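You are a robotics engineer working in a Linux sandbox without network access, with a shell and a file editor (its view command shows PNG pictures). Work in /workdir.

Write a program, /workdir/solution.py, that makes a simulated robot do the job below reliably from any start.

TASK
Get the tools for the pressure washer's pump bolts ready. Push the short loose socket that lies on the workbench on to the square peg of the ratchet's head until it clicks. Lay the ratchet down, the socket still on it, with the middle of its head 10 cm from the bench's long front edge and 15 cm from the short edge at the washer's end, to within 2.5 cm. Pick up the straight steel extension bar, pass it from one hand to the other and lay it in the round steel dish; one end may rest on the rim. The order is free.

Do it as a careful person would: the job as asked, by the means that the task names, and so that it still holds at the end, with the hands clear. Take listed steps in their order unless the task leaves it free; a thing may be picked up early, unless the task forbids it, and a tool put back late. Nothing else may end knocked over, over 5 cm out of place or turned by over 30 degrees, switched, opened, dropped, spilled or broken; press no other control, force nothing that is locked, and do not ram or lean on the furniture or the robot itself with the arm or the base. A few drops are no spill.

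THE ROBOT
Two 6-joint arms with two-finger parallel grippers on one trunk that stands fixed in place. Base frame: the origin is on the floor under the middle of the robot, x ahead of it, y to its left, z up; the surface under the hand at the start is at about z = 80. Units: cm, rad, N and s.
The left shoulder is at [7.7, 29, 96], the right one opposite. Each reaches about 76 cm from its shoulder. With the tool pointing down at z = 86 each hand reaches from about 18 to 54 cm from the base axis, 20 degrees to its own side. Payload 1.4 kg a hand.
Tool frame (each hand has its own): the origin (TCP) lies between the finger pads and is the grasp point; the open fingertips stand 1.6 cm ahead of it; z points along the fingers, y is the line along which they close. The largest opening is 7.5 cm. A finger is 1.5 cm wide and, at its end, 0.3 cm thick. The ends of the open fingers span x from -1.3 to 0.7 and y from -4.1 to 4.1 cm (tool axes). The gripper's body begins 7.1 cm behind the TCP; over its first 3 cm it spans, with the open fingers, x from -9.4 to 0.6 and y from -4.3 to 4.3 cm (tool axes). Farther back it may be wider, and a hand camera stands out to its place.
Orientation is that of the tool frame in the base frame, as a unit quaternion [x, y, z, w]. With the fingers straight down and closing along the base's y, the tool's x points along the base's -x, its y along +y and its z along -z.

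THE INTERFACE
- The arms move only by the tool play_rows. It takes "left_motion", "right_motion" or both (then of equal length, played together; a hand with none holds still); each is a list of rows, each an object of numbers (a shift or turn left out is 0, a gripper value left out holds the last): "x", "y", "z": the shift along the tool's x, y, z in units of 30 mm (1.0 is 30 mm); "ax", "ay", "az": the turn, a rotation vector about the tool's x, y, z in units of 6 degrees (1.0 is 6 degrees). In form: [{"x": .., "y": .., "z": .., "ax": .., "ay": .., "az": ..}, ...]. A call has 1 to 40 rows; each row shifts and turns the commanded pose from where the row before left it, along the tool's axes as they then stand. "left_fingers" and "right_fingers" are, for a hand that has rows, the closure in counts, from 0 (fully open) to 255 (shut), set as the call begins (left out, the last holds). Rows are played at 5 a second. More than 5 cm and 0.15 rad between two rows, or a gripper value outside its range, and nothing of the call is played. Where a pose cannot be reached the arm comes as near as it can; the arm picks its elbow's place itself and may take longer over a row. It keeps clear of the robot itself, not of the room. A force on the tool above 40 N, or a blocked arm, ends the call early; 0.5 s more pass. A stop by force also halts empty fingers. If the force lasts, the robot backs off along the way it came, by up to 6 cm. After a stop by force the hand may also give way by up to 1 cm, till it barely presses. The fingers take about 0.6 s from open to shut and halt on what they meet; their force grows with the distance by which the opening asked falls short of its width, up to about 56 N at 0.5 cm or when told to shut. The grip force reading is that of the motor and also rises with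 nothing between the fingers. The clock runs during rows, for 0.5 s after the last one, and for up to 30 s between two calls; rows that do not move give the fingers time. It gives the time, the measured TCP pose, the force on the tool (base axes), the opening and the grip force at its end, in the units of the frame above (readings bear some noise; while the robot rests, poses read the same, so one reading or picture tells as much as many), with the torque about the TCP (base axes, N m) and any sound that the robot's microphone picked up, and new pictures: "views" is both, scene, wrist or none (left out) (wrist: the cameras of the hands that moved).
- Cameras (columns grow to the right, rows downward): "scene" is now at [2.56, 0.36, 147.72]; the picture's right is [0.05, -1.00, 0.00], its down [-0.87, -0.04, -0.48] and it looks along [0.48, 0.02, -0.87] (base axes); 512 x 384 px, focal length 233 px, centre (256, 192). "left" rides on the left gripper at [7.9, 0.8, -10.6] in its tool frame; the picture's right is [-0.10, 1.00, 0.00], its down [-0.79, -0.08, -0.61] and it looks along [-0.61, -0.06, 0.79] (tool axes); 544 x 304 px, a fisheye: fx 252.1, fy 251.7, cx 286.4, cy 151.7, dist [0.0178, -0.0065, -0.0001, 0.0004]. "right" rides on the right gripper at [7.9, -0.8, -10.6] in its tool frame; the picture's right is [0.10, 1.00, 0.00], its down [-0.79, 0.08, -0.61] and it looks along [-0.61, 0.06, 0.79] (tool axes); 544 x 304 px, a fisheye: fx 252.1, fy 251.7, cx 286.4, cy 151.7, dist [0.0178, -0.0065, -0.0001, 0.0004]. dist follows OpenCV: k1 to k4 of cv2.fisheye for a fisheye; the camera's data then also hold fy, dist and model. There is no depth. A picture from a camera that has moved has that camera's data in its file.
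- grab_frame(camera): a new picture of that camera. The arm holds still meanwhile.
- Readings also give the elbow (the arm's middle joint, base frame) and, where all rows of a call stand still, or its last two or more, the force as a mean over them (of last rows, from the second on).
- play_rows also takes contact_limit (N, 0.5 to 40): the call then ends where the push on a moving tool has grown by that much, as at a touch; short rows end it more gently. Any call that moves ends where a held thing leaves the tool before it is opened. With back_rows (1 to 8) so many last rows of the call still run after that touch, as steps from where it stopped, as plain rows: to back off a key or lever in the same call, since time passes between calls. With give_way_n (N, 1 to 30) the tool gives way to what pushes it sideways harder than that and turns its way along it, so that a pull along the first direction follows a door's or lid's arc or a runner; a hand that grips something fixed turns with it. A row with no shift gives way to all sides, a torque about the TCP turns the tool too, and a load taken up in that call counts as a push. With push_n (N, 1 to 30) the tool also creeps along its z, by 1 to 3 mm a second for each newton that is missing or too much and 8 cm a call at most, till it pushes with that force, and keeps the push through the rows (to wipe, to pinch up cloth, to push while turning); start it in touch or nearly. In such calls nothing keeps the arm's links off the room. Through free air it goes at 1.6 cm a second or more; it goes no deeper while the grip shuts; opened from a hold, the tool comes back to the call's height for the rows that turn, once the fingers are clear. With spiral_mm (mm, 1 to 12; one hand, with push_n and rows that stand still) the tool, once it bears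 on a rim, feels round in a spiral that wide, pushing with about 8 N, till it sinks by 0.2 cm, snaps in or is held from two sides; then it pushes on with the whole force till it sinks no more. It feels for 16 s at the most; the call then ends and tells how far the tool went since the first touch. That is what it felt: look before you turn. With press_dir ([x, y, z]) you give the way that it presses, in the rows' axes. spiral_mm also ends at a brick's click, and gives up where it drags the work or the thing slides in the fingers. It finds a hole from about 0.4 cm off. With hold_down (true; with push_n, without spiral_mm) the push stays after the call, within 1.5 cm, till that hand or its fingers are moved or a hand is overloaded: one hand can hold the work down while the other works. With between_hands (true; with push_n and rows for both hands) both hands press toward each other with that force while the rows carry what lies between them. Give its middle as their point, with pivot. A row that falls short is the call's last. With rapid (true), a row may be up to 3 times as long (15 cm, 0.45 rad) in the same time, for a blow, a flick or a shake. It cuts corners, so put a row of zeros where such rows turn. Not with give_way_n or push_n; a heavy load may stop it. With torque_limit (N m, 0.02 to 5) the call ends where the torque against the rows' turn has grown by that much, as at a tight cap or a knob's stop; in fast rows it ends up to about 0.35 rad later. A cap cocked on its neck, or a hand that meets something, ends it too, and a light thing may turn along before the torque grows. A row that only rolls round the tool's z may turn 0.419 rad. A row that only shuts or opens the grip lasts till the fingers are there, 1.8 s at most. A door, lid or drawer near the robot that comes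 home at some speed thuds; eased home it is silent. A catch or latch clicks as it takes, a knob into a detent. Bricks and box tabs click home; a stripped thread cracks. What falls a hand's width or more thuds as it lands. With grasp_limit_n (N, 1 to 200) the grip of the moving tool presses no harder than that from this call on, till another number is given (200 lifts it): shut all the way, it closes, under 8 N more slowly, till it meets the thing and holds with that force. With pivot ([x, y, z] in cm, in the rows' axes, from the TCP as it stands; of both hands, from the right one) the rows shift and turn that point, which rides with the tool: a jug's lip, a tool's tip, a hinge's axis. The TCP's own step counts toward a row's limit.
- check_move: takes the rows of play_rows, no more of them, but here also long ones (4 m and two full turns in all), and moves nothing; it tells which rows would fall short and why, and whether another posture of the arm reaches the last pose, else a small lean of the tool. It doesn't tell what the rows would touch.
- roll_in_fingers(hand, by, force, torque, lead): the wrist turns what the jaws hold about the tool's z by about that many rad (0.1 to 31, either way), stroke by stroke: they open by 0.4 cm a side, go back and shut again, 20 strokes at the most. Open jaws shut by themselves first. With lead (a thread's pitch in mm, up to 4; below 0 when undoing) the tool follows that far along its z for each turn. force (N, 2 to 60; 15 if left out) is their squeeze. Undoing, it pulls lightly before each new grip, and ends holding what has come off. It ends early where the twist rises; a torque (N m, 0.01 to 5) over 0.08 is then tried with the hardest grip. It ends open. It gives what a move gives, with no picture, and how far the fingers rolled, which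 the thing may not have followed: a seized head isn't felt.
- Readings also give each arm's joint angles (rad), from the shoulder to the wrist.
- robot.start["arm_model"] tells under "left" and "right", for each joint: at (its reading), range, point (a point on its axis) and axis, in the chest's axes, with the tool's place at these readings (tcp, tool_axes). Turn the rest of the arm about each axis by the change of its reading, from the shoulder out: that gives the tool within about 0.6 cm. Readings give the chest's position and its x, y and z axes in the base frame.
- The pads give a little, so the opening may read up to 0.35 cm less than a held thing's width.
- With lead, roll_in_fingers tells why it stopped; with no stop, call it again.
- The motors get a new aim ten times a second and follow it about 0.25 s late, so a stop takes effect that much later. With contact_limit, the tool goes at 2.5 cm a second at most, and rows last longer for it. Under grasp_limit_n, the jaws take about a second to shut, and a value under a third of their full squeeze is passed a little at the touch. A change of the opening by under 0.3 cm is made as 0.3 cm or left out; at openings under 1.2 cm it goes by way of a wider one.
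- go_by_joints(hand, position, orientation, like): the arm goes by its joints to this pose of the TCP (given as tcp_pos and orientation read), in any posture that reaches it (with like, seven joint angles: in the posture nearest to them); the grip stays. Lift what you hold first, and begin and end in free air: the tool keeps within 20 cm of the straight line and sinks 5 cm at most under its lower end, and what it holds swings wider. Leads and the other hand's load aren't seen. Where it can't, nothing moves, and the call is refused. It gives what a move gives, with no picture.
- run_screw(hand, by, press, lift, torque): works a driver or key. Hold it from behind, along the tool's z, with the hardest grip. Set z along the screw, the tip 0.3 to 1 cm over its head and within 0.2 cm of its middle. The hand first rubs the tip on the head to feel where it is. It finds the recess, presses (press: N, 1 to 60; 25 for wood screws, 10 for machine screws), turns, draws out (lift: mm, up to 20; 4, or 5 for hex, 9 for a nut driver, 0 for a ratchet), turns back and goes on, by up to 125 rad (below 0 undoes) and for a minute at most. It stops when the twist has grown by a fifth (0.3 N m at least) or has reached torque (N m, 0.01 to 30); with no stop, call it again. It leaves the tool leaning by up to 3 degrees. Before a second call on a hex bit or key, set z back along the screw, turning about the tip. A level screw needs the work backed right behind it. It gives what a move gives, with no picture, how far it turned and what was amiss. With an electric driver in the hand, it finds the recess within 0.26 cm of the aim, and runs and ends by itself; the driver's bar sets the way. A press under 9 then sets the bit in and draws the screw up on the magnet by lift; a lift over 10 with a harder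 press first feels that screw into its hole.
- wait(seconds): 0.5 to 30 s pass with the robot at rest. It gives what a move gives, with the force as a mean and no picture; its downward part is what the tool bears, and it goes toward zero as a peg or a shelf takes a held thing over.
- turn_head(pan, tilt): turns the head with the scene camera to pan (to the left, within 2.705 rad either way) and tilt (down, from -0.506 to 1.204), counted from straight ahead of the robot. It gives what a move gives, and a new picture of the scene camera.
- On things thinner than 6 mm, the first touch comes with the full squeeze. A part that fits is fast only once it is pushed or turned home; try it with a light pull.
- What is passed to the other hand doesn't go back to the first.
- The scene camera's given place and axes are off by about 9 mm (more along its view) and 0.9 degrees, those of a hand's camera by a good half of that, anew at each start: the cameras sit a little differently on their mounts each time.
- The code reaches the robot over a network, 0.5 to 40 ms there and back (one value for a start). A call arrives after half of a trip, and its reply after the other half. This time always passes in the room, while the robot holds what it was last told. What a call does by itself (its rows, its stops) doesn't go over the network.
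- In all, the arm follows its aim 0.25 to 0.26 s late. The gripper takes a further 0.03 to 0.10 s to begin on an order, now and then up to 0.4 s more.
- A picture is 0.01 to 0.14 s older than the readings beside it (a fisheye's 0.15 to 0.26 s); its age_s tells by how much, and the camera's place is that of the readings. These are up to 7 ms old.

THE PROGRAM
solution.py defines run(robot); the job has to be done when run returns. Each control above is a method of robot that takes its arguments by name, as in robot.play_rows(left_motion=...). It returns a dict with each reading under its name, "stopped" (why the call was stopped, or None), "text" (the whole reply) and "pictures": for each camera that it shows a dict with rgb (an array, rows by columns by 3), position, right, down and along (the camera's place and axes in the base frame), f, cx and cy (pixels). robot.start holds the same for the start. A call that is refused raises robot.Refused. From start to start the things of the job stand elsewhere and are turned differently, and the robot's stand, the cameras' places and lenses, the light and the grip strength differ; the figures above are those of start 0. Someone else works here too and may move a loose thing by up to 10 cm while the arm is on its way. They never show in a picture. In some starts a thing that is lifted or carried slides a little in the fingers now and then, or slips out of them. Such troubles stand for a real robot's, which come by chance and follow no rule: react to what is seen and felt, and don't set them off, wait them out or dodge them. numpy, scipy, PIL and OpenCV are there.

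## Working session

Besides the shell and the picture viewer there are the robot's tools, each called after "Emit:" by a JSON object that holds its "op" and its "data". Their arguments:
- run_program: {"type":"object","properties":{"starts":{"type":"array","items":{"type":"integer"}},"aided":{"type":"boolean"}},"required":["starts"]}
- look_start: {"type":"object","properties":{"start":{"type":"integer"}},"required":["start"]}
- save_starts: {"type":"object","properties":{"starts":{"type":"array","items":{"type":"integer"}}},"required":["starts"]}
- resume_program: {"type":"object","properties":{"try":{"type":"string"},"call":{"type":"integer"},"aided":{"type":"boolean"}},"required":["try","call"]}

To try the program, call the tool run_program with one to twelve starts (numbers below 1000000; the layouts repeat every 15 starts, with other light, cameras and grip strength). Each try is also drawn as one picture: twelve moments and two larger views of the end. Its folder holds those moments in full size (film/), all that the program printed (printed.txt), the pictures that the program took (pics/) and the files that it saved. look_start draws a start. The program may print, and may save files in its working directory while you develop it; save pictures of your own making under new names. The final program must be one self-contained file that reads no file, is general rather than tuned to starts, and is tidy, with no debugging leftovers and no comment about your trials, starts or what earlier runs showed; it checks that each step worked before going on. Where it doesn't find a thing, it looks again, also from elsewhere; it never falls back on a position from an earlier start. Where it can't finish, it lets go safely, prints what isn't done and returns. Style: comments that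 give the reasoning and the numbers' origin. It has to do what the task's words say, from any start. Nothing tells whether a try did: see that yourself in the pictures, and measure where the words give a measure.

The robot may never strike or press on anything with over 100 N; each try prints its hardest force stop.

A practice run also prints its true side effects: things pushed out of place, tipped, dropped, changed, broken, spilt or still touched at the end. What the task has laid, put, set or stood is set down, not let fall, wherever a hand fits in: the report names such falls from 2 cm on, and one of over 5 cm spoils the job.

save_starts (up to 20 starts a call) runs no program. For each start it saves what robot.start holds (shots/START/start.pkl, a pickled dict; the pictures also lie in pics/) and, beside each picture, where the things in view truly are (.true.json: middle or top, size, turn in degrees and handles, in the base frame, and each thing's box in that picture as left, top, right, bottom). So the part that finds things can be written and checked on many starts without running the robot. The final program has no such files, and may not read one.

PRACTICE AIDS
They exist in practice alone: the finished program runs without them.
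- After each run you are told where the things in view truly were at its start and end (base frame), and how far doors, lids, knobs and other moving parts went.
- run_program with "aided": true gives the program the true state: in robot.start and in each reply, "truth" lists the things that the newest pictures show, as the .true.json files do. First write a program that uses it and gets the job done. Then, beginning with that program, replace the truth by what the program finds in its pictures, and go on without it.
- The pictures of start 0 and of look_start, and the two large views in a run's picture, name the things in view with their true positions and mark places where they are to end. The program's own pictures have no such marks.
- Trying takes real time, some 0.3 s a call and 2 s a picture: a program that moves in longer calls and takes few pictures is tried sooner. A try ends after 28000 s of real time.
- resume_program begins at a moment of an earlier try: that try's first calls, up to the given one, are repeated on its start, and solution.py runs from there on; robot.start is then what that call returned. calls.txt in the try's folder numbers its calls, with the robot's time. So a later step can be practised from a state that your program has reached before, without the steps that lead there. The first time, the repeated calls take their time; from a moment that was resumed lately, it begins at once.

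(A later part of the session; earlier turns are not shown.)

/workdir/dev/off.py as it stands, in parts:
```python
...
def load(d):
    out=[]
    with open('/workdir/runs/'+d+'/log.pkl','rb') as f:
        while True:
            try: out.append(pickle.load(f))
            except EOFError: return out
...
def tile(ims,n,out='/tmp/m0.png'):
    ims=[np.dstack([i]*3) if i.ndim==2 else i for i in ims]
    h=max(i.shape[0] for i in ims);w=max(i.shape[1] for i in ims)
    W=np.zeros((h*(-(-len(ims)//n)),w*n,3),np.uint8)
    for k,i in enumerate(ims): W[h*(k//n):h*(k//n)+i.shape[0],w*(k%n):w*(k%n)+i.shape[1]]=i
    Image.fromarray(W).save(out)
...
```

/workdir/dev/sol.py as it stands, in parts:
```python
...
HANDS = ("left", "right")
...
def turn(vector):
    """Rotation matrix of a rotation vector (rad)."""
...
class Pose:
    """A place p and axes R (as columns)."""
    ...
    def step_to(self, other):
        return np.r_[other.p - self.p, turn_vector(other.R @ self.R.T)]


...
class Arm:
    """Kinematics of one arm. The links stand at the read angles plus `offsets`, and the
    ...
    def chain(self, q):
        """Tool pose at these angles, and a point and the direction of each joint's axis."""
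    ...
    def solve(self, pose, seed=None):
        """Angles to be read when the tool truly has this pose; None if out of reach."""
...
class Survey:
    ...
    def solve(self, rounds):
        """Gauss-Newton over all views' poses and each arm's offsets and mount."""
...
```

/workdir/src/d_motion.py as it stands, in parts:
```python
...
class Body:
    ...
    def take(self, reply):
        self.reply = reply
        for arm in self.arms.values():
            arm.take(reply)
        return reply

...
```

```bash
cd /workdir && cat dev/wrap.py dev/exp.py dev/off.py dev/build.sh dev/mont.py; cat solution.py
```

```text
import sys, os, pickle, time, traceback, numpy as np
np.set_printoptions(precision=2,suppress=True,linewidth=200)
class Log:
    def __init__(s,robot,hide=False):
        s.r=robot; s.start=robot.start; s.Refused=robot.Refused; s.n=0; s.truth={}; s.hide=hide
        s.f=open('log.pkl','wb'); pickle.dump(('start',{},robot.start),s.f); s.f.flush(); s.up(robot.start)
    def up(s,r):
        for t in r.get('truth',[]): s.truth[t['name']]=t
    def __getattr__(s,name):
        def call(**k):
            out=getattr(s.r,name)(**k)
            s.n+=1
            pickle.dump((name,k,out),s.f); s.f.flush(); s.up(out)
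            ex=' | '.join(l for l in out.get('text','').split('\n') if l and not l.startswith(('left_','right_','clock','chest','head pan','left joints','right joints')))
            if ex: print(f'   [#{s.n} {name}] {ex}')
            return out
        return call
def wrapped(main,robot):
    real=sys.stdout; sys.stdout=open('dev.txt','w',buffering=1); t=time.time()
    try: main(Log(robot))
    except Exception:
        traceback.print_exc(file=sys.stdout); print(traceback.format_exc()[-400:],file=real)
    finally:
        print('real time',round(time.time()-t),'cpu',round(time.process_time())); sys.stdout=real
def save(name,b,**k):
    r=b.robot; b.robot=None
    for v in b.survey.views: v.softened={}
    pickle.dump((b,k),open(f'/tmp/state_{name}.pkl','wb')); b.robot=r; print('SAVED',name,'at call',r.n)
def restore(name,robot):
    b,k=pickle.load(open(f'/tmp/state_{name}.pkl','rb')); b.robot=robot; return b,k
def show(b,h,tag=''):
    a=b.arms[h]; T=b.robot.truth
    print(f'#{b.robot.n}',tag,h,a.pose.p,'lag',a.read.p-a.aim.p,'F',a.force,'gap',a.gap,'|',*[(n[:4],T[n]['centre'],T[n]['yaw'],T[n]['tilt']) for n in ('socket','ratchet') if n in T])
def check(b,goals):
    from sol import turn_vector
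    rows={}
    for h,gs in goals.items():
        arm=b.arms[h]; aim=arm.aim; rows[h+'_motion']=[]
        for g in gs:
            st=aim.inverse()@g; n=np.r_[st.p/3,np.degrees(turn_vector(st.R))/6]
            rows[h+'_motion'].append(dict(zip(("x","y","z","ax","ay","az"),n.tolist()))); aim=g
    return b.robot.check_move(**rows)
def start_id(robot):
    import re
    return int(re.search(r'start(\d+)',os.getcwd()).group(1)) if re.search(r'start(\d+)',os.getcwd()) else None
CAL={8:'c_451_41',7:'c_559_61',3:'c_525_-6',10:'c_452_148'}
from sol import *
def tip_depth(R,gap):
    corners=np.array([[x,s*(gap/2+0.3),1.6] for x in (-0.6,0.6) for s in (-1,1)])
    return -(corners@R.T)[:,2].min()
def rod_grasp(point,way,lean,tilt,gap,margin=0.15):
    """fingers lean toward way; tilt rolls about way"""
    z=np.sin(np.radians(lean))*way-np.cos(np.radians(lean))*UP
    R=about(way,tilt)@axes_from(z,np.cross(UP,way))
    t=(BENCH_Z+tip_depth(R,gap)+margin-point[2])/-R[2,2]
    return Pose(point-t*R[:,2],R)
def dot(v,p,r=7):
    g=blur(v.grey,1.0)-blur(v.grey,3); x,y=np.round(p).astype(int); w=g[y-r:y+r+1,x-r:x+r+1]; i,j=np.unravel_index(w.argmin(),w.shape); y+=i-r; x+=j-r
    f=lambda a,b,c:(a-c)/(2*(a-2*b+c)); return np.array([x+f(*g[y,x-1:x+2]),y+f(*g[y-1:y+2,x])]),g[y,x]
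def screw_off(v,inhand,depth=1.1):
    cam=v.mounted(); Hl=inhand@Pose([0,0,depth],np.array([[0,-1,0],[-1,0,0],[0,0,-1.]])); s=HEAD.SCREWS[1]
    p=v.image_of(cam.local(Hl.at(s))); q,d=dot(v,p)
    J=np.array([v.image_of(cam.local(Hl.at(s+e)))-p for e in ([.1,0,0],[0,.1,0])]).T/0.1
    return np.linalg.solve(J,q-p)
import sys; sys.path.insert(0,'/workdir/dev')
import pickle, json, numpy as np
from PIL import Image
import sol
from sol import *
np.set_printoptions(precision=2,suppress=True,linewidth=200)
def load(d):
    out=[]
    with open('/workdir/runs/'+d+'/log.pkl','rb') as f:
        while True:
            try: out.append(pickle.load(f))
            except EOFError: return out
def resurvey(d,ncal=12,upto=10**6):
    """rebuilds the survey from a log"""
    L=load(d); arms={h:Arm(h,L[0][2]) for h in HANDS}; s=None; views=[]; T={}
    for t in L[0][2].get('truth',[]): T[t['name']]=t
    for n,k,r in L[1:upto]:
        if 'left_tcp_pos' in r:
            for a in arms.values(): a.take(r)
        for c,p in r.get('pictures',{}).items():
            if c=='scene':
                if s is None:
                    s=Survey(arms,View(p))
                    for t in r.get('truth',[]): T[t['name']]=t
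            elif len(views)<ncal:
                views.append(View(p,arms[c]))
                if len(views)==ncal: s.calibrate(views)
            else: s.add(View(p,arms[c]))
    return s,T
def tile(ims,n,out='/tmp/m0.png'):
    ims=[np.dstack([i]*3) if i.ndim==2 else i for i in ims]
    h=max(i.shape[0] for i in ims);w=max(i.shape[1] for i in ims)
    W=np.zeros((h*(-(-len(ims)//n)),w*n,3),np.uint8)
    for k,i in enumerate(ims): W[h*(k//n):h*(k//n)+i.shape[0],w*(k%n):w*(k%n)+i.shape[1]]=i
    Image.fromarray(W).save(out)
def u8(a): return np.clip(a*255,0,255).astype(np.uint8)
def plot(x,y,c=None,size=300,title='',equal=False,lines=False):
    x=np.array(x,float);y=np.array(y,float); im=np.full((size,size,3),255,np.uint8)
    mx=np.abs(x).max()*1.1+1e-9; my=np.abs(y).max()*1.1+1e-9
    if equal: mx=my=max(mx,my)
    cv2.line(im,(0,size//2),(size,size//2),(200,200,200)); cv2.line(im,(size//2,0),(size//2,size),(200,200,200))
    P=[(int(size/2*(1+a/mx)),int(size/2*(1-b/my))) for a,b in zip(x,y)]
    for i,p in enumerate(P):
        col={1:(255,0,0),-1:(0,0,255),0:(0,160,0)}[int(c[i])] if c is not None else (0,0,0)
        cv2.circle(im,p,3,col,-1)
        if lines and i: cv2.line(im,P[i-1],p,(150,150,150))
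    cv2.putText(im,f'{title} x{mx:.2f} y{my:.2f}',(3,14),0,0.45,(0,0,0)); cv2.rectangle(im,(0,0),(size-1,size-1),(0,0,0)); return im
#!/bin/bash
cat /workdir/src/[a-z]_*.py > /workdir/dev/sol.py
import sys
from PIL import Image, ImageDraw
def mont(files,out,cols=3,scale=1.0,rot=True,crop=None):
    ims=[]
    for f in files:
        im=Image.open(f).convert('RGB')
        if rot and 'scene' not in f and ('left' in f or 'right' in f): im=im.rotate(180)
        if crop: im=im.crop(crop)
        im=im.resize((int(im.width*scale),int(im.height*scale)),Image.LANCZOS)
        ImageDraw.Draw(im).text((3,3),f.split('/')[-1],fill=(255,255,0))
        ims.append(im)
    w=max(i.width for i in ims);h=max(i.height for i in ims)
    W=Image.new('RGB',(w*cols,h*((len(ims)+cols-1)//cols)))
    for i,im in enumerate(ims): W.paste(im,(w*(i%cols),h*(i//cols)))
    W.save(out)
if __name__=='__main__':
    mont(sys.argv[4:],sys.argv[1],int(sys.argv[2]),float(sys.argv[3]))
import sys; sys.path.insert(0,'/workdir/dev')
from sol import *
from wrap import *
from exp import *
def main(robot):
    b,k=restore('d',robot); s=b.survey; h='right'; arm=b.arms[h]; L=b.arms['left']; robot.n=90
    held,H,inhand=k['held'],k['H'],k['inhand']; rng=np.random.default_rng(1)
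    Ri=axes_from(-H.R[:,2],-H.R[:,0])
    def true(a): return a.chain(a.q+a.offsets)[0]
    def at(x,y,z): return arm.correction(arm.q).inverse()@Pose(H.at([x,y,z]),Ri)@inhand.inverse()
    for x,y,z1 in [(0.2,0.3,-0.2),(-0.2,-0.15,-0.2),(0.3,-0.2,-0.2),(-0.2,0.3,-0.6),(0.25,0.1,-0.6)]:
        now=H.local((arm.correction(arm.q)@arm.aim@inhand).p)
        zs=np.r_[np.linspace(now[2],3.0,5)[1:],3.0,3.0,np.linspace(2.6,z1,10),z1]
        b.play({h:[at(x,y,z) for z in zs]},views='wrist'); c=np.array([x,y]); print('---')
        for i in range(12):
            p=H.local((true(arm)@inhand).p); e=screw_off(View(b.reply['pictures'][h],arm),inhand)-[0.06,0.135]
            print(robot.n,'cmd',c,'pos',p,'peg-socket',e,'peg',p[:2]+e,'F',arm.force,robot.truth['socket']['centre'][2])
            if p[2]<0.64: break
            c=c+0.3*unit(e)
            b.play({h:[at(*c,z1)]*2},views='wrist')
def run(robot): wrapped(main,robot)
```

```bash
cd /workdir && ls runs runs/020_start8 runs/020_start8/pics | head -100; cat runs/020_start8/dev.txt | head -60; nproc; free -g
```

```text
runs:
002_start0
003_start6
004_start0
004_start6
004_start8
005_start0
005_start3
006_start6
006_start8
007_start8
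008_start8
009_start10
009_start3
009_start7
009_start8
010_start8
011_start8
012_start8
013_start8
014_start8
015_start8
016_start8
017_start8
018_start8
019_start8
020_start8

runs/020_start8:
calls.txt
dev.txt
film
film.png
log.pkl
pics
printed.txt
solution.py

runs/020_start8/pics:
116_right.json
116_right.png
117_right.json
117_right.png
118_right.json
118_right.png
119_right.json
119_right.png
120_right.json
120_right.png
122_right.json
122_right.png
123_right.json
123_right.png
124_right.json
124_right.png
125_right.json
125_right.png
126_right.json
126_right.png
128_right.json
128_right.png
129_right.json
129_right.png
130_right.json
130_right.png
131_right.json
131_right.png
132_right.json
132_right.png
133_right.json
133_right.png
135_right.json
135_right.png
136_right.json
136_right.png
137_right.json
137_right.png
138_right.json
138_right.png
139_right.json
139_right.png
140_right.json
140_right.png
142_right.json
142_right.png
143_right.json
143_right.png
144_right.json
144_right.png
145_right.json
145_right.png
146_right.json
146_right.png
147_right.json
147_right.png
148_right.json
148_right.png
150_right.json
150_right.png
151_right.json
---
91 cmd [0.2 0.3] pos [-0.04  0.48  0.84] peg-socket [ 0.12 -0.44] peg [0.07 0.04] F [3.6 2.1 4.2] 84.6
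92 cmd [0.28 0.01] pos [-0.1   0.51  0.82] peg-socket [ 0.16 -0.45] peg [0.06 0.06] F [4.6 3.9 4.3] 84.6
93 cmd [ 0.38 -0.27] pos [-0.08  0.47  0.81] peg-socket [ 0.14 -0.47] peg [ 0.06 -0.  ] F [4.8 3.9 5.2] 84.6
94 cmd [ 0.46 -0.56] pos [-0.14  0.37  0.79] peg-socket [ 0.17 -0.49] peg [ 0.03 -0.12] F [4.9 3.2 5.3] 84.6
95 cmd [ 0.56 -0.84] pos [-0.14  0.38  0.82] peg-socket [ 0.17 -0.49] peg [ 0.03 -0.11] F [5.1 3.3 4.5] 84.6
96 cmd [ 0.66 -1.13] pos [-0.07  0.32  0.81] peg-socket [ 0.15 -0.37] peg [ 0.08 -0.06] F [3.7 3.4 5.4] 84.6
97 cmd [ 0.77 -1.41] pos [ 0.11 -0.04  0.52] peg-socket [-0.1   0.11] peg [0.01 0.07] F [4.1 3.8 3.2] 84.2
---
98 cmd [-0.2  -0.15] pos [-0.28  0.08  0.8 ] peg-socket [ 0.25 -0.14] peg [-0.03 -0.07] F [2.1 1.  3.2] 84.6
99 cmd [ 0.06 -0.3 ] pos [-0.16  0.13  0.84] peg-socket [ 0.25 -0.15] peg [ 0.09 -0.02] F [1.8 2.4 4.5] 84.6
100 cmd [ 0.32 -0.46] pos [-0.18  0.19  0.88] peg-socket [ 0.27 -0.16] peg [0.09 0.04] F [6.2 4.9 5.6] 84.6
101 cmd [ 0.57 -0.61] pos [-0.06  0.12  0.8 ] peg-socket [ 0.27 -0.14] peg [ 0.22 -0.02] F [3.5 3.8 3.3] 84.6
102 cmd [ 0.84 -0.75] pos [-0.03  0.17  0.84] peg-socket [ 0.25 -0.13] peg [0.22 0.05] F [7.1 6.7 4.4] 84.6
103 cmd [ 1.11 -0.88] pos [0.01 0.15 0.82] peg-socket [ 0.25 -0.16] peg [ 0.26 -0.01] F [4.  4.3 3.8] 84.6
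104 cmd [ 1.36 -1.04] pos [0.29 0.02 0.61] peg-socket [-0.03  0.06] peg [0.26 0.08] F [3.1 3.2 2.3] 84.3
---
105 cmd [ 0.3 -0.2] pos [ 0.12 -0.3   0.83] peg-socket [-0.07  0.31] peg [0.05 0.  ] F [4.8 3.9 5.2] 84.6
106 cmd [0.23 0.09] pos [ 0.12 -0.29  0.79] peg-socket [-0.06  0.31] peg [0.06 0.02] F [-3.4 -1.9  3. ] 84.6
107 cmd [0.18 0.39] pos [ 0.19 -0.25  0.81] peg-socket [-0.06  0.33] peg [0.13 0.08] F [-5.9 -4.1  2.4] 84.6
108 cmd [0.13 0.68] pos [ 0.28 -0.21  0.84] peg-socket [-0.07  0.3 ] peg [0.21 0.09] F [-9.4 -6.4  1.3] 84.6
109 cmd [0.06 0.98] pos [0.12 0.04 0.6 ] peg-socket [-0.01  0.11] peg [0.1  0.15] F [-4.9 -3.   1.6] 84.4
---
110 cmd [-0.2  0.3] pos [-0.26  0.27  0.83] peg-socket [ 0.37 -0.29] peg [ 0.11 -0.02] F [4.2 3.4 5.8] 84.6
111 cmd [0.03 0.11] pos [-0.18  0.32  0.85] peg-socket [ 0.34 -0.31] peg [0.15 0.01] F [3.8 3.2 6.2] 84.6
112 cmd [ 0.26 -0.09] pos [-0.1   0.35  0.82] peg-socket [ 0.35 -0.32] peg [0.25 0.03] F [3.2 3.1 6.3] 84.6
113 cmd [ 0.48 -0.29] pos [-0.07  0.28  0.76] peg-socket [ 0.34 -0.32] peg [ 0.27 -0.03] F [3.8 2.6 5.7] 84.6
114 cmd [ 0.7 -0.5] pos [-0.08  0.32  0.79] peg-socket [ 0.32 -0.29] peg [0.23 0.03] F [3.  4.4 5.8] 84.6
115 cmd [ 0.92 -0.7 ] pos [-0.02  0.29  0.79] peg-socket [ 0.33 -0.29] peg [0.32 0.01] F [3.6 3.8 5.9] 84.6
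116 cmd [ 1.15 -0.9 ] pos [0.04 0.31 0.81] peg-socket [ 0.36 -0.39] peg [ 0.4  -0.07] F [4.  5.3 5.2] 84.6
117 cmd [ 1.35 -1.11] pos [0.35 0.   0.6 ] peg-socket [0.01 0.04] peg [0.37 0.04] F [2.3 3.5 3.9] 84.4
---
118 cmd [0.25 0.1 ] pos [-0.01  0.28  0.79] peg-socket [ 0.13 -0.31] peg [ 0.11 -0.03] F [5.8 4.4 6.1] 84.6
119 cmd [ 0.36 -0.18] pos [-0.03  0.32  0.81] peg-socket [ 0.16 -0.31] peg [0.14 0.01] F [5.1 2.8 5.5] 84.6
120 cmd [ 0.5  -0.44] pos [-0.    0.28  0.82] peg-socket [ 0.15 -0.37] peg [ 0.15 -0.09] F [4.6 3.4 5.7] 84.6
121 cmd [ 0.61 -0.72] pos [-0.01  0.29  0.83] peg-socket [ 0.17 -0.37] peg [ 0.17 -0.07] F [4.4 3.4 6.6] 84.6
122 cmd [ 0.74 -0.99] pos [-0.    0.29  0.81] peg-socket [ 0.12 -0.34] peg [ 0.12 -0.05] F [5.5 3.8 5.8] 84.6
123 cmd [ 0.84 -1.28] pos [0.01 0.23 0.84] peg-socket [ 0.18 -0.34] peg [ 0.19 -0.11] F [5.8 3.9 5. ] 84.6
124 cmd [ 0.98 -1.54] pos [ 0.15 -0.16  0.6 ] peg-socket [0.   0.11] peg [ 0.16 -0.05] F [3.2 2.8 3.2] 84.3
real time 133 cpu 3
2
               total        used        free      shared  buff/cache   available
Mem:               3           0           3           0           0           3
Swap:              0           0           0
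```

View /workdir/start0/pics/000_scene.png

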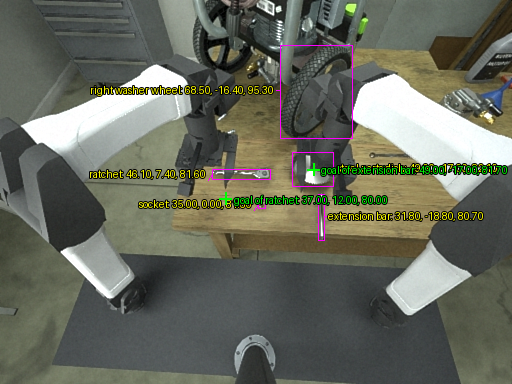

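```bash
cd /workdir && for r in 009_start8 010_start8 011_start8 012_start8; do echo "=== $r"; cat runs/$r/solution.py; done; cat runs/009_start8/dev.txt; cat runs/010_start8/dev.txt | head -60
```

```text
=== 009_start8
import sys; sys.path.insert(0,'/workdir/dev')
from sol import *
from wrap import *
def main(robot):
    print(os.getcwd())
    b=Body(robot); b.calibrate(); s=b.survey
    c=robot.truth['ratchet']['centre']
    save('c_%d_%d'%(round(c[0]*10),round(c[1]*10)),b,T=robot.truth)
    peg=np.array([42,-3,82.0])
    for D in (7,8.5,10,12,14):
        for l in (15,25,35):
            R=Pose(peg+2.45*UP,b.lean('right'))
            L=Pose(peg+[0,D,-0.3],b.lean('left',90,0,l))
            t=time.time()
            r=check(b,{'left':[L.shifted([0,8,8]),L,L],'right':[R.shifted([0,-10,8]),R.shifted([0,-10,8]),R]})
            print(D,l,round(b.arms['left'].ease(L),2),round(time.time()-t,1),r['text'])
    print(r.keys())
def run(robot): wrapped(main,robot)
=== 010_start8
import sys; sys.path.insert(0,'/workdir/dev')
from sol import *
from wrap import *
from exp import *
def main(robot):
    b,k=restore(CAL[start_id(robot)],robot); s=b.survey; h='right'; arm=b.arms[h]; L=b.arms['left']; robot.n=28
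    rat,_=search(RATCHET,s.views,s.bench); sock,_=search(SOCKET,s.views,s.bench); print(rat.p,sock.p)
    R=b.lean(h,0,0); G=Pose(sock.p+2.45*UP,R)
    b.move(h,G.shifted(5*UP)); v=b.look(h)
    sock,sc=refine(SOCKET,[v],s.bench,sock); print(sock.p,sc); G=Pose(sock.p+2.45*UP,R)
    b.fingers(h,4.0); b.move(h,G.shifted(0.2*UP),pace=1.0); print(b.settle(h,G)); show(b,h)
    b.fingers(h,0,rows=5,views='wrist'); show(b,h)
    inhand=arm.pose.inverse()@Pose(sock.p,arm.pose.R); print('inhand',inhand.p); inhand.p[1]=0
    b.move(h,G.shifted(5*UP),G.shifted([-1,-9,5]),pace=1.0); b.look(h); show(b,h)
    R=b.lean('left',20,20,0); b.move('left',Pose(rat.p-R@[1.5,0,8],R)); v=b.look('left')
    rat,sc=refine(RATCHET,[v],s.bench,rat); print('rat',rat.p,heading(rat.R[:,0]),sc)
    H=HEAD.resting(rat,23); way=rat.R[:,0]
    G=rod_grasp(rat.at([NECK_TO_PEG-8.7,0,1.2]),way,35,14,2.6); print('G',G.p,G.R,L.ease(G))
    b.move('left',G.shifted(5*UP)); b.fingers('left',2.6); b.look('left')
    b.move('left',G.shifted(0.4*UP),pace=0.8); print(b.settle('left',G)); b.look('left'); show(b,'left')
    b.fingers('left',0,rows=5,views='wrist'); show(b,'left')
    held=L.pose.inverse()@H
    W=Pose(s.bench.place(7,31,2.2),about(UP,-75)); print('W',W.p,L.ease(W@held.inverse()))
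    b.move('left',G.shifted(2.5*UP),pace=0.8); b.look('left'); show(b,'left')
    P=W@held.inverse()
    b.move('left',P.shifted(2*UP),pace=1.0); b.look('left'); show(b,'left')
    save('b',b,held=held,W=W,inhand=inhand)
    for dz in (1.0,0.5,0.2,-0.1,-0.4):
        b.move('left',P.shifted(dz*UP),pace=0.3); b.settle('left',P.shifted(dz*UP),tries=1); b.photograph('left'); show(b,'left',dz); print((L.pose@held).p, b.reply['left_moment'])
    H=L.pose@held; vs=[]
    for loc,lean in [((2,0,6),(30,15,10)),((1,0,6),(15,0,0))]:
        R=b.lean(h,*lean); P=Pose(H.p-R@np.array(loc),R); b.move(h,P); vs.append(b.look(h))
    H2,sc=HEAD.fit(H,vs,[.1,.1,.1,3,2]); print('head',H.p,H2.p,H2.R,sc)
    save('c',b,held=held,H=H2,inhand=inhand)
def run(robot): wrapped(main,robot)
=== 011_start8
import sys; sys.path.insert(0,'/workdir/dev')
from sol import *
from wrap import *
from exp import *
def main(robot):
    b,k=restore('c',robot); s=b.survey; h='right'; arm=b.arms[h]; L=b.arms['left']; robot.n=77
    held,H,inhand=k['held'],k['H'],k['inhand']
    held=L.pose.inverse()@H
    for i in range(3):
        b.play({'left':[L.aim.shifted(-0.3*UP),L.aim.shifted(-0.6*UP)]},views='wrist'); show(b,'left'); print((L.pose@held).p,(L.pose@held).R[2],b.reply['left_moment'])
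    H=L.pose@held; vs=[b.look(h)]
    for loc,lean in [((2,0,5),(35,15,0))]:
        R=b.lean(h,*lean); P=Pose(H.p-R@np.array(loc),R); b.move(h,P); vs.append(b.look(h))
    H2,sc=HEAD.fit(H,vs,[.1,.1,.1,3,2]); print('head',H.p,H2.p,H2.R,sc); H=H2
    Ri=axes_from(-H.R[:,2],-H.R[:,0])
    def at(z): return Pose(H.at([0,0,z]),Ri)@inhand.inverse()
    b.move(h,at(3.5)); b.move(h,at(HEAD.PEG_TOP+0.6),pace=0.7); print(b.settle(h,at(HEAD.PEG_TOP+0.4),0.07)); v=b.look(h); show(b,h)
    print('socket in head',H.local((arm.pose@inhand).p), 'by view',H.local((v.tool@inhand).p))
    save('d',b,H=H,inhand=inhand,held=L.pose.inverse()@H)
    b.rest(h,5,push_n=20,spiral_mm=4,views='both'); show(b,h); show(b,'left'); print('socket in head',H.local((arm.pose@inhand).p))
    print(b.reply['text'])
def run(robot): wrapped(main,robot)
=== 012_start8
import sys; sys.path.insert(0,'/workdir/dev')
from sol import *
from wrap import *
from exp import *
def main(robot):
    b,k=restore('c',robot); s=b.survey; h='right'; arm=b.arms[h]; L=b.arms['left']; robot.n=77
    held,H,inhand=k['held'],k['H'],k['inhand']
    held=L.pose.inverse()@H
    aim=L.correction(L.q)@L.aim
    G=Pose(aim.p,about(H.R[:,0],12)@aim.R)
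    b.move('left',G,G.shifted(-1.2*UP),pace=0.6,views='wrist'); show(b,'left')
    H=L.pose@held; vs=[b.look(h)]
    for loc,lean in [((2,0,5),(35,15,0))]:
        R=b.lean(h,*lean); P=Pose(H.p-R@np.array(loc),R); b.move(h,P); vs.append(b.look(h))
    H2,sc=HEAD.fit(H,vs,[.1,.1,.1,3,2]); print('head',H.p,H2.p,H2.R,sc); H=H2
    Ri=axes_from(-H.R[:,2],-H.R[:,0])
    def at(z): return Pose(H.at([0,0,z]),Ri)@inhand.inverse()
    b.move(h,at(3.5)); b.move(h,at(HEAD.PEG_TOP+0.6),pace=0.7); print(b.settle(h,at(HEAD.PEG_TOP+0.4),0.07)); v=b.look(h); show(b,h)
    print('socket in head',H.local((arm.pose@inhand).p), 'by view',H.local((v.tool@inhand).p))
    save('d',b,H=H,inhand=inhand,held=L.pose.inverse()@H)
    b.rest(h,5,push_n=20,spiral_mm=4,views='both'); show(b,h); show(b,'left'); print('socket in head',H.local((arm.pose@inhand).p))
    print(b.reply['text'])
def run(robot): wrapped(main,robot)
/workdir/runs/009_start8
SAVED c_451_41 at call 28
7 15 0.5 10.7 right hand would fall short: row 3 (row 3: the arm would meet the other arm; short by 4.9 cm and 0.0 rad; another posture of the arm reaches the last pose)
7 25 0.58 0.8 right hand would fall short: row 3 (row 3: the arm would meet the other arm; short by 0.9 cm and 0.0 rad; another posture of the arm reaches the last pose)
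7 35 0.65 0.2 every row is in reach
8.5 15 0.53 0.3 right hand would fall short: row 3 (row 3: the arm would meet the other arm; short by 2.6 cm and 0.0 rad; another posture of the arm reaches the last pose)
8.5 25 0.6 0.2 every row is in reach
8.5 35 0.66 0.3 every row is in reach
10 15 0.55 0.4 right hand would fall short: row 3 (row 3: the arm would meet the other arm; short by 1.0 cm and 0.0 rad; another posture of the arm reaches the last pose)
10 25 0.62 0.3 every row is in reach
10 35 0.68 0.2 every row is in reach
12 15 0.58 0.2 every row is in reach
12 25 0.64 0.3 every row is in reach
12 35 0.69 0.3 every row is in reach
14 15 0.61 0.2 every row is in reach
14 25 0.66 0.2 every row is in reach
14 35 0.71 0.3 every row is in reach
dict_keys(['stopped', 'text', 'every row is in reach', 'truth', 'pictures'])
real time 106 cpu 13
[46.32  2.74 80.  ] [41.12 -0.26 80.  ]
[41.07 -0.29 80.  ] 0.7727948110493923
0.15180697804877344
#38  right [41.16 -0.42 82.45] lag [-0.04 -0.1  -0.57] F [10.8  8.3 -0.4] gap 4.0 | ('sock', [40.0, 0.0, 81.3], -90.0, 0) ('ratc', [45.1, 4.1, 81.6], -90.0, 23)
#39  right [41.06 -0.37 82.4 ] lag [-0.13 -0.05 -0.62] F [4.3 3.2 0.7] gap 1.86 | ('sock', [40.0, 0.0, 81.4], -90.0, 0) ('ratc', [45.1, 4.1, 81.6], -90.0, 23)
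inhand [0.   0.07 2.4 ]
#41  right [39.75 -9.08 87.1 ] lag [-0.3   0.2  -0.35] F [ 4.6  2.3 -1.3] gap 1.86 | ('sock', [38.6, -8.6, 86.2], -90.0, 1) ('ratc', [45.1, 4.1, 81.6], -90.0, 23)
   [#42 play_rows] left hand out of reach, approached as far as the arm can: row 17 (row 17: the arm would meet the other arm; short by 0.9 cm and 0.017 rad)
rat [46.23  2.52 80.  ] -91.00000000000001 0.7198716259719715
G [46.03  4.82 82.14] [[ 0.15  0.97  0.19]
 [ 0.82 -0.02 -0.58]
 [-0.56  0.24 -0.79]] 0.6884130290129914
0.08318183509730233
#53  left [46.01  4.84 82.08] lag [ 0.15 -0.14 -0.08] F [-1.5  1.9  1.4] gap 2.58 | ('sock', [38.6, -8.7, 86.2], -90.0, 1) ('ratc', [45.1, 4.1, 81.6], -90.0, 23)
#54  left [46.14  4.71 82.22] lag [ 0.28 -0.27  0.05] F [-1.2  0.5  0.4] gap 1.15 | ('sock', [38.6, -8.7, 86.2], -90.0, 1) ('ratc', [45.0, 4.2, 81.6], -91.0, 20)
W [39.67 -3.65 82.2 ] 0.761686698807872
#56  left [45.27  5.22 82.54] lag [-0.01  0.01 -0.01] F [ 1.   1.1 -4.3] gap 1.15 | ('sock', [38.6, -8.7, 86.2], -90.0, 1) ('ratc', [44.2, 4.8, 81.8], -91.0, 17)
#58  left [38.03  5.63 84.55] lag [0.61 0.28 0.17] F [ 3.1 -0.9 -2.8] gap 1.15 | ('sock', [38.6, -8.7, 86.2], -90.0, 1) ('ratc', [37.0, 5.2, 83.9], -74.0, 2)
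SAVED b at call 58
#61 1.0 left [37.58  5.38 83.66] lag [0.66 0.22 0.95] F [ 0.2 -0.2 -1.5] gap 1.15 | ('sock', [38.6, -8.7, 86.2], -90.0, 1) ('ratc', [36.6, 4.9, 83.1], -74.0, 3)
[39.85 -3.61 83.48] [0.12, 0.03, -0.02]
#64 0.5 left [37.73  5.34 83.27] lag [0.59 0.02 0.99] F [-0.5  0.5 -0.2] gap 1.15 | ('sock', [38.6, -8.7, 86.2], -90.0, 1) ('ratc', [36.7, 4.8, 82.7], -74.0, 3)
[40.01 -3.65 83.14] [0.06, 0.06, 0.01]
#67 0.2 left [37.69  5.38 83.11] lag [0.5  0.12 1.06] F [-0.6  0.3 -0.8] gap 1.15 | ('sock', [38.7, -8.7, 86.3], -90.0, 1) ('ratc', [36.7, 4.9, 82.5], -74.0, 3)
[39.96 -3.62 82.96] [0.1, 0.05, 0.01]
#70 -0.1 left [37.66  5.45 82.56] lag [0.55 0.12 0.89] F [-1.1  1.3 -0.5] gap 1.15 | ('sock', [38.7, -8.7, 86.3], -90.0, 1) ('ratc', [36.6, 4.9, 81.9], -74.0, 3)
[39.93 -3.54 82.37] [0.08, 0.02, 0.02]
#73 -0.4 left [37.72  5.39 82.36] lag [0.59 0.11 0.81] F [-1.3 -0.1 -1.9] gap 1.15 | ('sock', [38.7, -8.8, 86.3], -90.0, 1) ('ratc', [36.6, 4.9, 81.7], -74.0, 3)
[40.   -3.6  82.18] [0.08, 0.05, 0.04]
head [40.   -3.6  82.18] [39.89 -3.3  82.32] [[ 0.28  0.96  0.05]
 [-0.96  0.28  0.01]
 [ 0.   -0.05  1.  ]] 1.106904
SAVED c at call 77
real time 147 cpu 15
```

View /workdir/runs/020_start8/film.png

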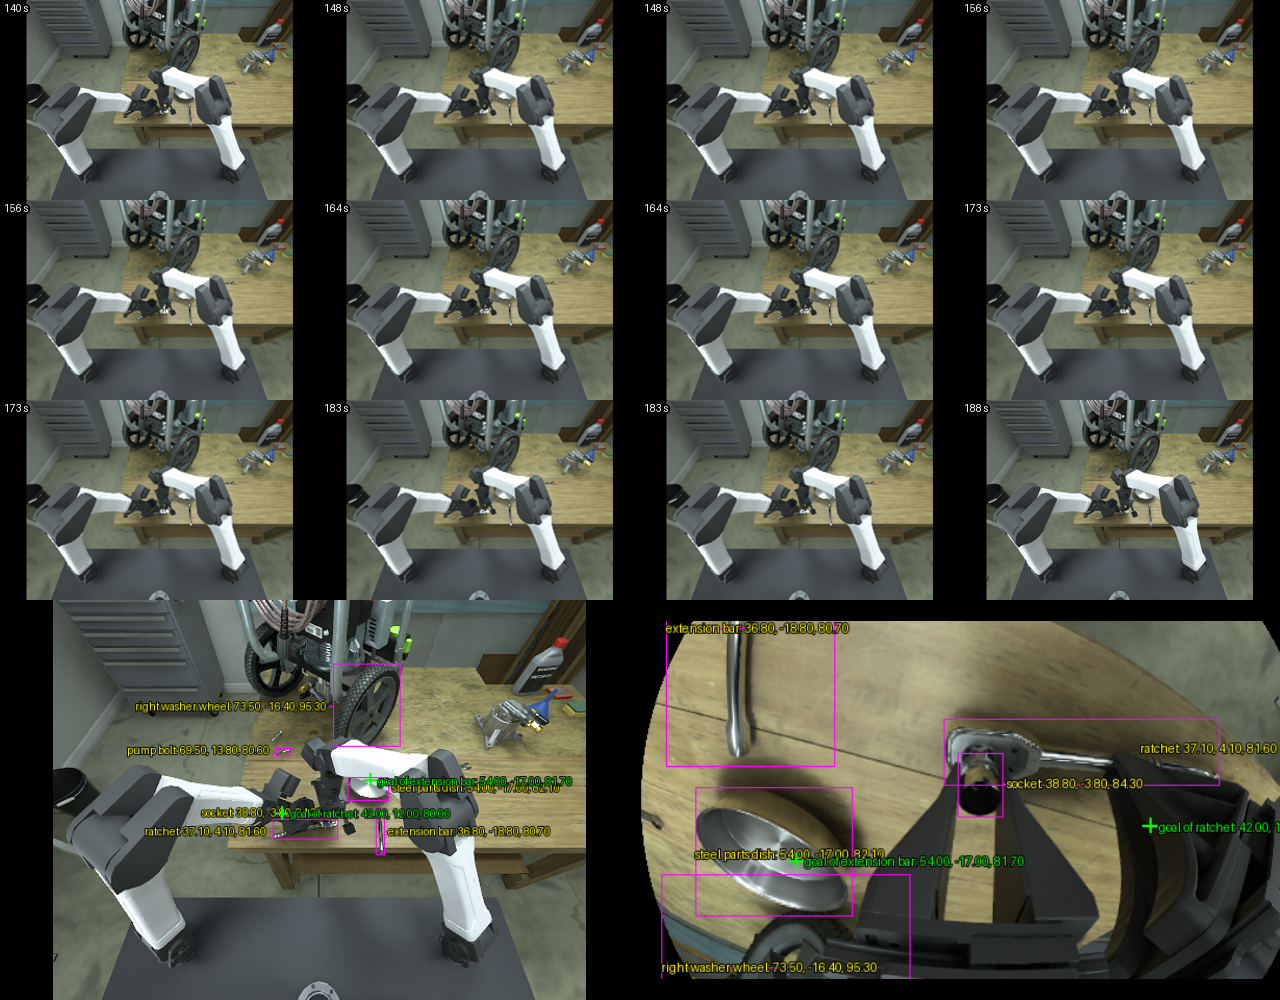

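View /workdir/runs/020_start8/pics/116_right.png

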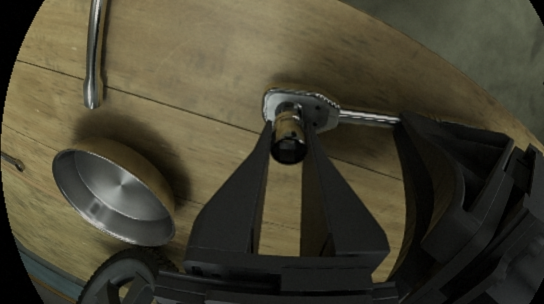

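```bash
cd /workdir && ls runs/010_start8/pics runs/012_start8/pics | grep png | tr '\n' ' '; cat > /tmp/a.py <<'E'
import sys; sys.path.insert(0,'/workdir/dev')
from off import *
import glob
def crop(f,c,r=60,s=4):
    im=np.array(Image.open(f).convert('RGB')); x,y=c
    return cv2.resize(im[y-r:y+r,x-r:x+r],None,fx=s,fy=s,interpolation=cv2.INTER_CUBIC)
A=sorted(glob.glob('/workdir/runs/010_start8/pics/*right.png')); B=sorted(glob.glob('/workdir/runs/012_start8/pics/*right.png')); C=sorted(glob.glob('/workdir/runs/012_start8/pics/*left.png'))
print(A,B,C)
tile([crop(A[0],(288,110)),crop(A[1],(288,135)),crop(A[2],(288,135)),crop(B[-2],(288,125)),crop('/workdir/runs/020_start8/pics/116_right.png',(288,125)),crop(C[-1],(280,170))],3)
E
python3 /tmp/a.py
```

```text
039_right.png 049_right.png 052_right.png 055_left.png 059_left.png 067_left.png 068_left.png 071_left.png 074_left.png 077_left.png 081_left.png 084_left.png 088_left.png 091_left.png 094_right.png 096_right.png 099_right.png 100_left.png 101_right.png 104_right.png 114_right.png 115_right.png 115_scene.png ['/workdir/runs/010_start8/pics/039_right.png', '/workdir/runs/010_start8/pics/049_right.png', '/workdir/runs/010_start8/pics/052_right.png', '/workdir/runs/010_start8/pics/094_right.png', '/workdir/runs/010_start8/pics/096_right.png'] ['/workdir/runs/012_start8/pics/099_right.png', '/workdir/runs/012_start8/pics/101_right.png', '/workdir/runs/012_start8/pics/104_right.png', '/workdir/runs/012_start8/pics/114_right.png', '/workdir/runs/012_start8/pics/115_right.png'] ['/workdir/runs/012_start8/pics/100_left.png']
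```

View /tmp/m0.png

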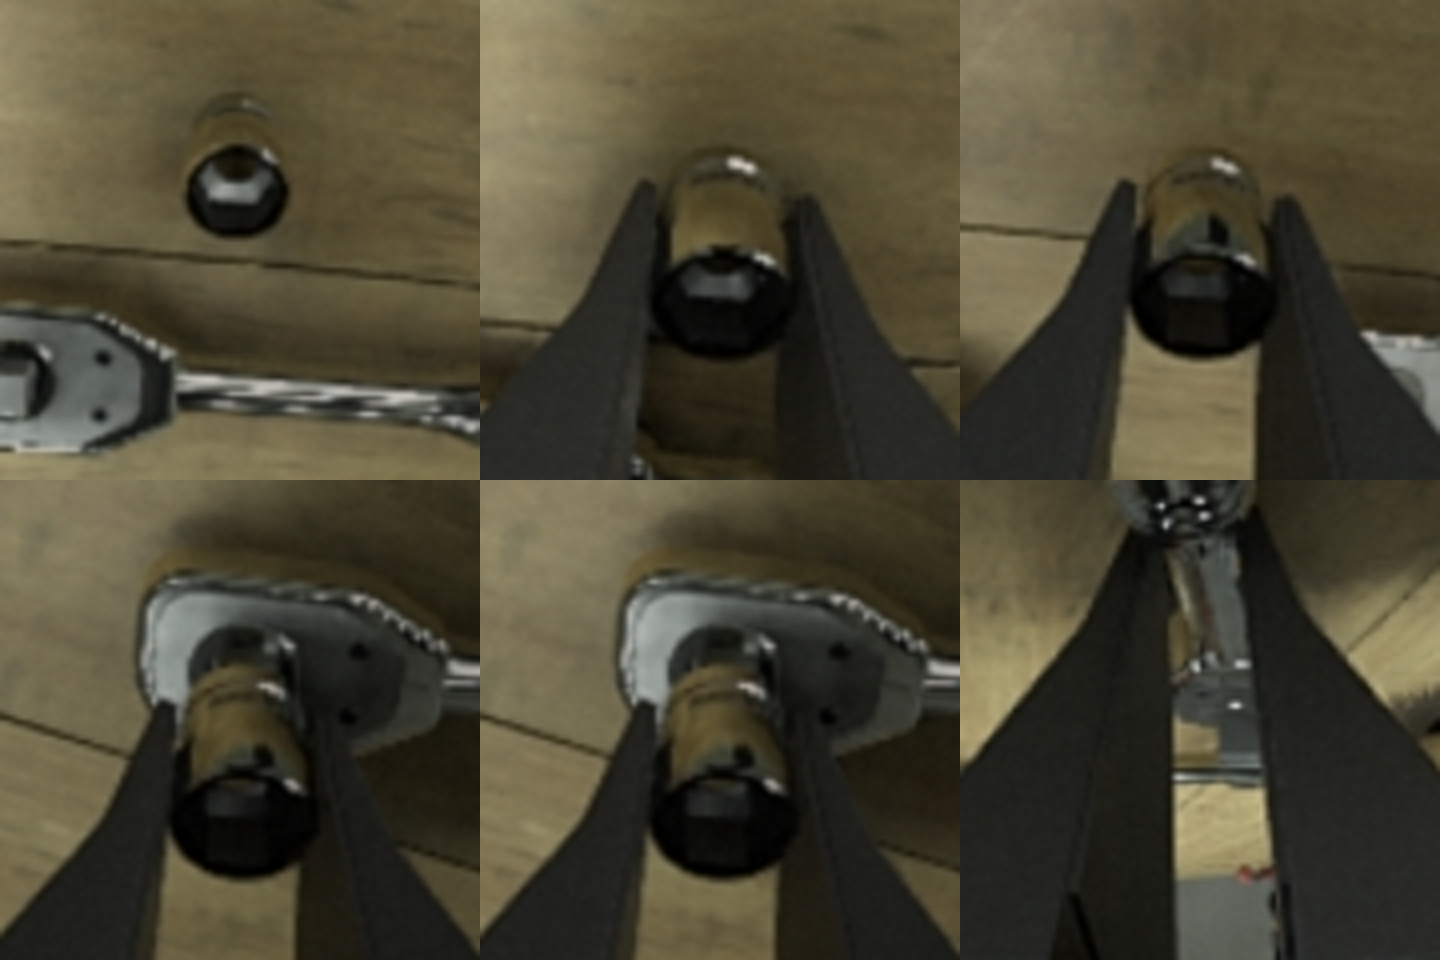

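```bash
cd /workdir && cat > /tmp/a.py <<'E'
import sys; sys.path.insert(0,'/workdir/dev')
from off import *
for run in ['010_start8','004_start6','005_start3','009_start7','009_start10','006_start6']:
  try: L=load(run)
  except Exception as e: print(run,e); continue
  st=L[0][2]
  if 'arm_model' not in st: print(run,'no model',list(st.keys())); continue
  arms={h:Arm(h,st) for h in HANDS}
  D={h:[] for h in HANDS}
  for n,k,r in L[1:]:
    if 'left_tcp_pos' not in r: continue
    for h,a in arms.items():
        a.take(r)
        rows=k.get(h+'_motion')
        if not rows or n!='play_rows': continue
        for w in rows:
            a.aim=a.aim@Pose(3*np.array([w.get(c,0) for c in 'xyz']),turn(np.radians(6)*np.array([w.get(c,0) for c in ('ax','ay','az')])))
        if r['stopped'] or 'out of reach' in r['text'] or 'push_n' in k: a.aim=a.read; continue
        T,P,A=a.chain(a.q); J=np.vstack([np.cross(A,T.p-P).T,A.T])
        dq=np.linalg.solve(J,a.read.step_to(a.aim))
        tau=J.T@np.r_[a.force/100,r[h+'_moment']]
        D[h].append(np.r_[dq,tau])
  for h in HANDS:
    d=np.array(D[h])
    if len(d)<8: continue
    K=[-(d[:,j]@d[:,6+j])/(d[:,j]@d[:,j]) for j in range(6)]
    print(run,h,len(d),'K',np.array(K),'corr',np.array([np.corrcoef(d[:,j],d[:,6+j])[0,1] for j in range(6)]),'|dq|deg',np.degrees(np.percentile(np.abs(d[:,:6]),75,axis=0)),'|tau|',np.percentile(np.abs(d[:,6:]),75,axis=0))
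L=load('020_start8'); print([ (k,v) for k,v in L[3][2].items() if k not in('pictures','truth','text')])
for run in ['013_start8','014_start8','015_start8','016_start8','017_start8','018_start8','019_start8']:
    for n,k,r in load(run)[1:]:
        if 'snap' in r.get('text',''): print(run,{a:b for a,b in k.items() if 'motion' not in a},r.get('heard'),r['text'][-300:])
E
python3 /tmp/a.py
```

```text
010_start8 left 31 K [ 1.33 34.63 64.31 -6.68  6.17  5.47] corr [-0.47 -0.73 -0.52  0.2  -0.43 -0.39] |dq|deg [0.3  1.07 0.2  0.75 1.72 0.38] |tau| [0.48 0.79 0.97 0.56 0.19 0.1 ]
010_start8 right 17 K [-6.94 -5.66 -3.4   3.4  -3.71 36.16] corr [-0.01  0.35  0.03  0.05  0.37 -0.72] |dq|deg [0.47 1.34 1.91 1.08 0.35 0.3 ] |tau| [0.39 1.22 1.91 1.69 0.1  0.23]
004_start6 left 30 K [ 28.59 -24.75 114.38 -60.85   9.46  10.27] corr [-0.43  0.68 -0.84  0.34 -0.3  -0.55] |dq|deg [0.23 0.73 0.6  0.35 0.36 0.44] |tau| [0.3  0.46 1.47 1.08 0.13 0.14]
004_start6 right 30 K [ 14.66 -37.87 146.13 -57.55   4.1    9.6 ] corr [-0.3   0.78 -0.85  0.38 -0.21 -0.37] |dq|deg [0.27 0.68 0.55 0.4  0.44 0.36] |tau| [0.32 0.53 1.6  1.13 0.18 0.16]
005_start3 left 14 K [  52.79  -14.41   71.15 -115.83   10.17   -5.71] corr [-0.49  0.18 -0.46  0.63 -0.3   0.1 ] |dq|deg [0.17 0.87 0.82 0.38 0.36 0.48] |tau| [0.32 0.52 1.7  1.06 0.18 0.12]
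005_start3 right 14 K [ 22.62 -10.76  78.14 -75.69  11.26   3.9 ] corr [-0.31  0.21 -0.61  0.59 -0.66 -0.45] |dq|deg [0.19 1.   0.79 0.51 0.58 0.29] |tau| [0.42 0.78 1.73 1.32 0.17 0.14]
009_start7 left 14 K [  25.67  -63.    114.92 -129.61   10.04    0.6 ] corr [-0.57  0.69 -0.64  0.46 -0.36 -0.08] |dq|deg [0.23 0.63 0.66 0.4  0.34 0.58] |tau| [0.41 0.76 1.98 1.6  0.22 0.14]
009_start7 right 14 K [ 23.81 -25.34  62.57  38.09  10.59   7.48] corr [-0.47  0.44 -0.3  -0.27 -0.5  -0.51] |dq|deg [0.33 0.67 0.47 0.38 0.44 0.52] |tau| [0.31 0.72 1.66 1.19 0.14 0.14]
009_start10 left 14 K [  19.24  -21.64  115.47 -103.11   18.85    3.6 ] corr [-0.21  0.76 -0.74  0.6  -0.58 -0.35] |dq|deg [0.24 0.72 0.46 0.39 0.44 0.46] |tau| [0.29 0.54 1.43 1.08 0.3  0.13]
009_start10 right 14 K [ -9.32 -41.59  99.28 -49.86  11.13   0.65] corr [ 0.15  0.72 -0.62  0.39 -0.57 -0.11] |dq|deg [0.37 0.47 0.54 0.31 0.5  0.47] |tau| [0.38 0.48 1.4  0.97 0.18 0.11]
006_start6 left 29 K [ 30.96  -0.86  60.12 -12.87  -0.98  -2.26] corr [-0.32  0.17 -0.47  0.17  0.03  0.13] |dq|deg [0.24 0.73 0.6  0.58 0.56 0.4 ] |tau| [0.37 0.65 1.29 0.93 0.17 0.11]
006_start6 right 23 K [ 53.11  10.   131.83 -62.65   4.29   1.1 ] corr [-0.63 -0.01 -0.87  0.54 -0.2  -0.09] |dq|deg [0.23 0.61 0.56 0.39 0.5  0.45] |tau| [0.35 0.78 1.37 0.87 0.17 0.13]
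[('stopped', None), ('clock', 146.8), ('left_tcp_pos', [36.87, 5.46, 81.87]), ('left_orientation', [0.584, 0.753, -0.179, 0.246]), ('left_contact_force', [0.0, 0.0, 4.5]), ('left_moment', [0.13, 0.16, -0.03]), ('left_finger_gap', 1.15), ('left_grip_force', 59.7), ('left_joint angles', [0.572, 0.374, 0.0, 2.128, 0.147, 1.182, -0.648]), ('left_elbow', [15.8, 23.71, 120.6]), ('right_tcp_pos', [39.2, -3.7, 85.6]), ('right_orientation', [-0.096, 0.995, -0.012, 0.024]), ('right_contact_force', [4.8, 3.9, 5.2]), ('right_moment', [-0.03, -0.02, 0.0]), ('right_finger_gap', 1.86), ('right_grip_force', 60.3), ('right_joint angles', [0.642, 0.794, 0.0, 1.204, 1.115, 1.616, 0.45]), ('right_elbow', [22.69, -17.53, 114.5]), ("right joints allow a turn about the tool's z of", [1.571, -0.698]), ('chest position', [-0.02, 0.0, 96.0]), ('chest axes', [[1.0, 0.0, 0.0001], [0.0, 1.0, 0.0], [-0.0001, 0.0, 1.0]]), ('head pan, tilt', [0.002, 1.0])]
015_start8 {'push_n': 20, 'views': 'wrist'} snap ngles: [0.637, 0.792, 0.0, 1.26, 1.058, 1.613, 0.443]
right_elbow: [22.7, -17.61, 114.5]
right joints allow a turn about the tool's z of: [1.571, -0.524]
chest position: [-0.03, 0.0, 96.0]
chest axes: [[1.0, 0.0, 0.0003], [0.0, 1.0, 0.0], [-0.0003, 0.0, 1.0]]
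head pan, tilt: [0.002, 1.0]
heard: snap
```

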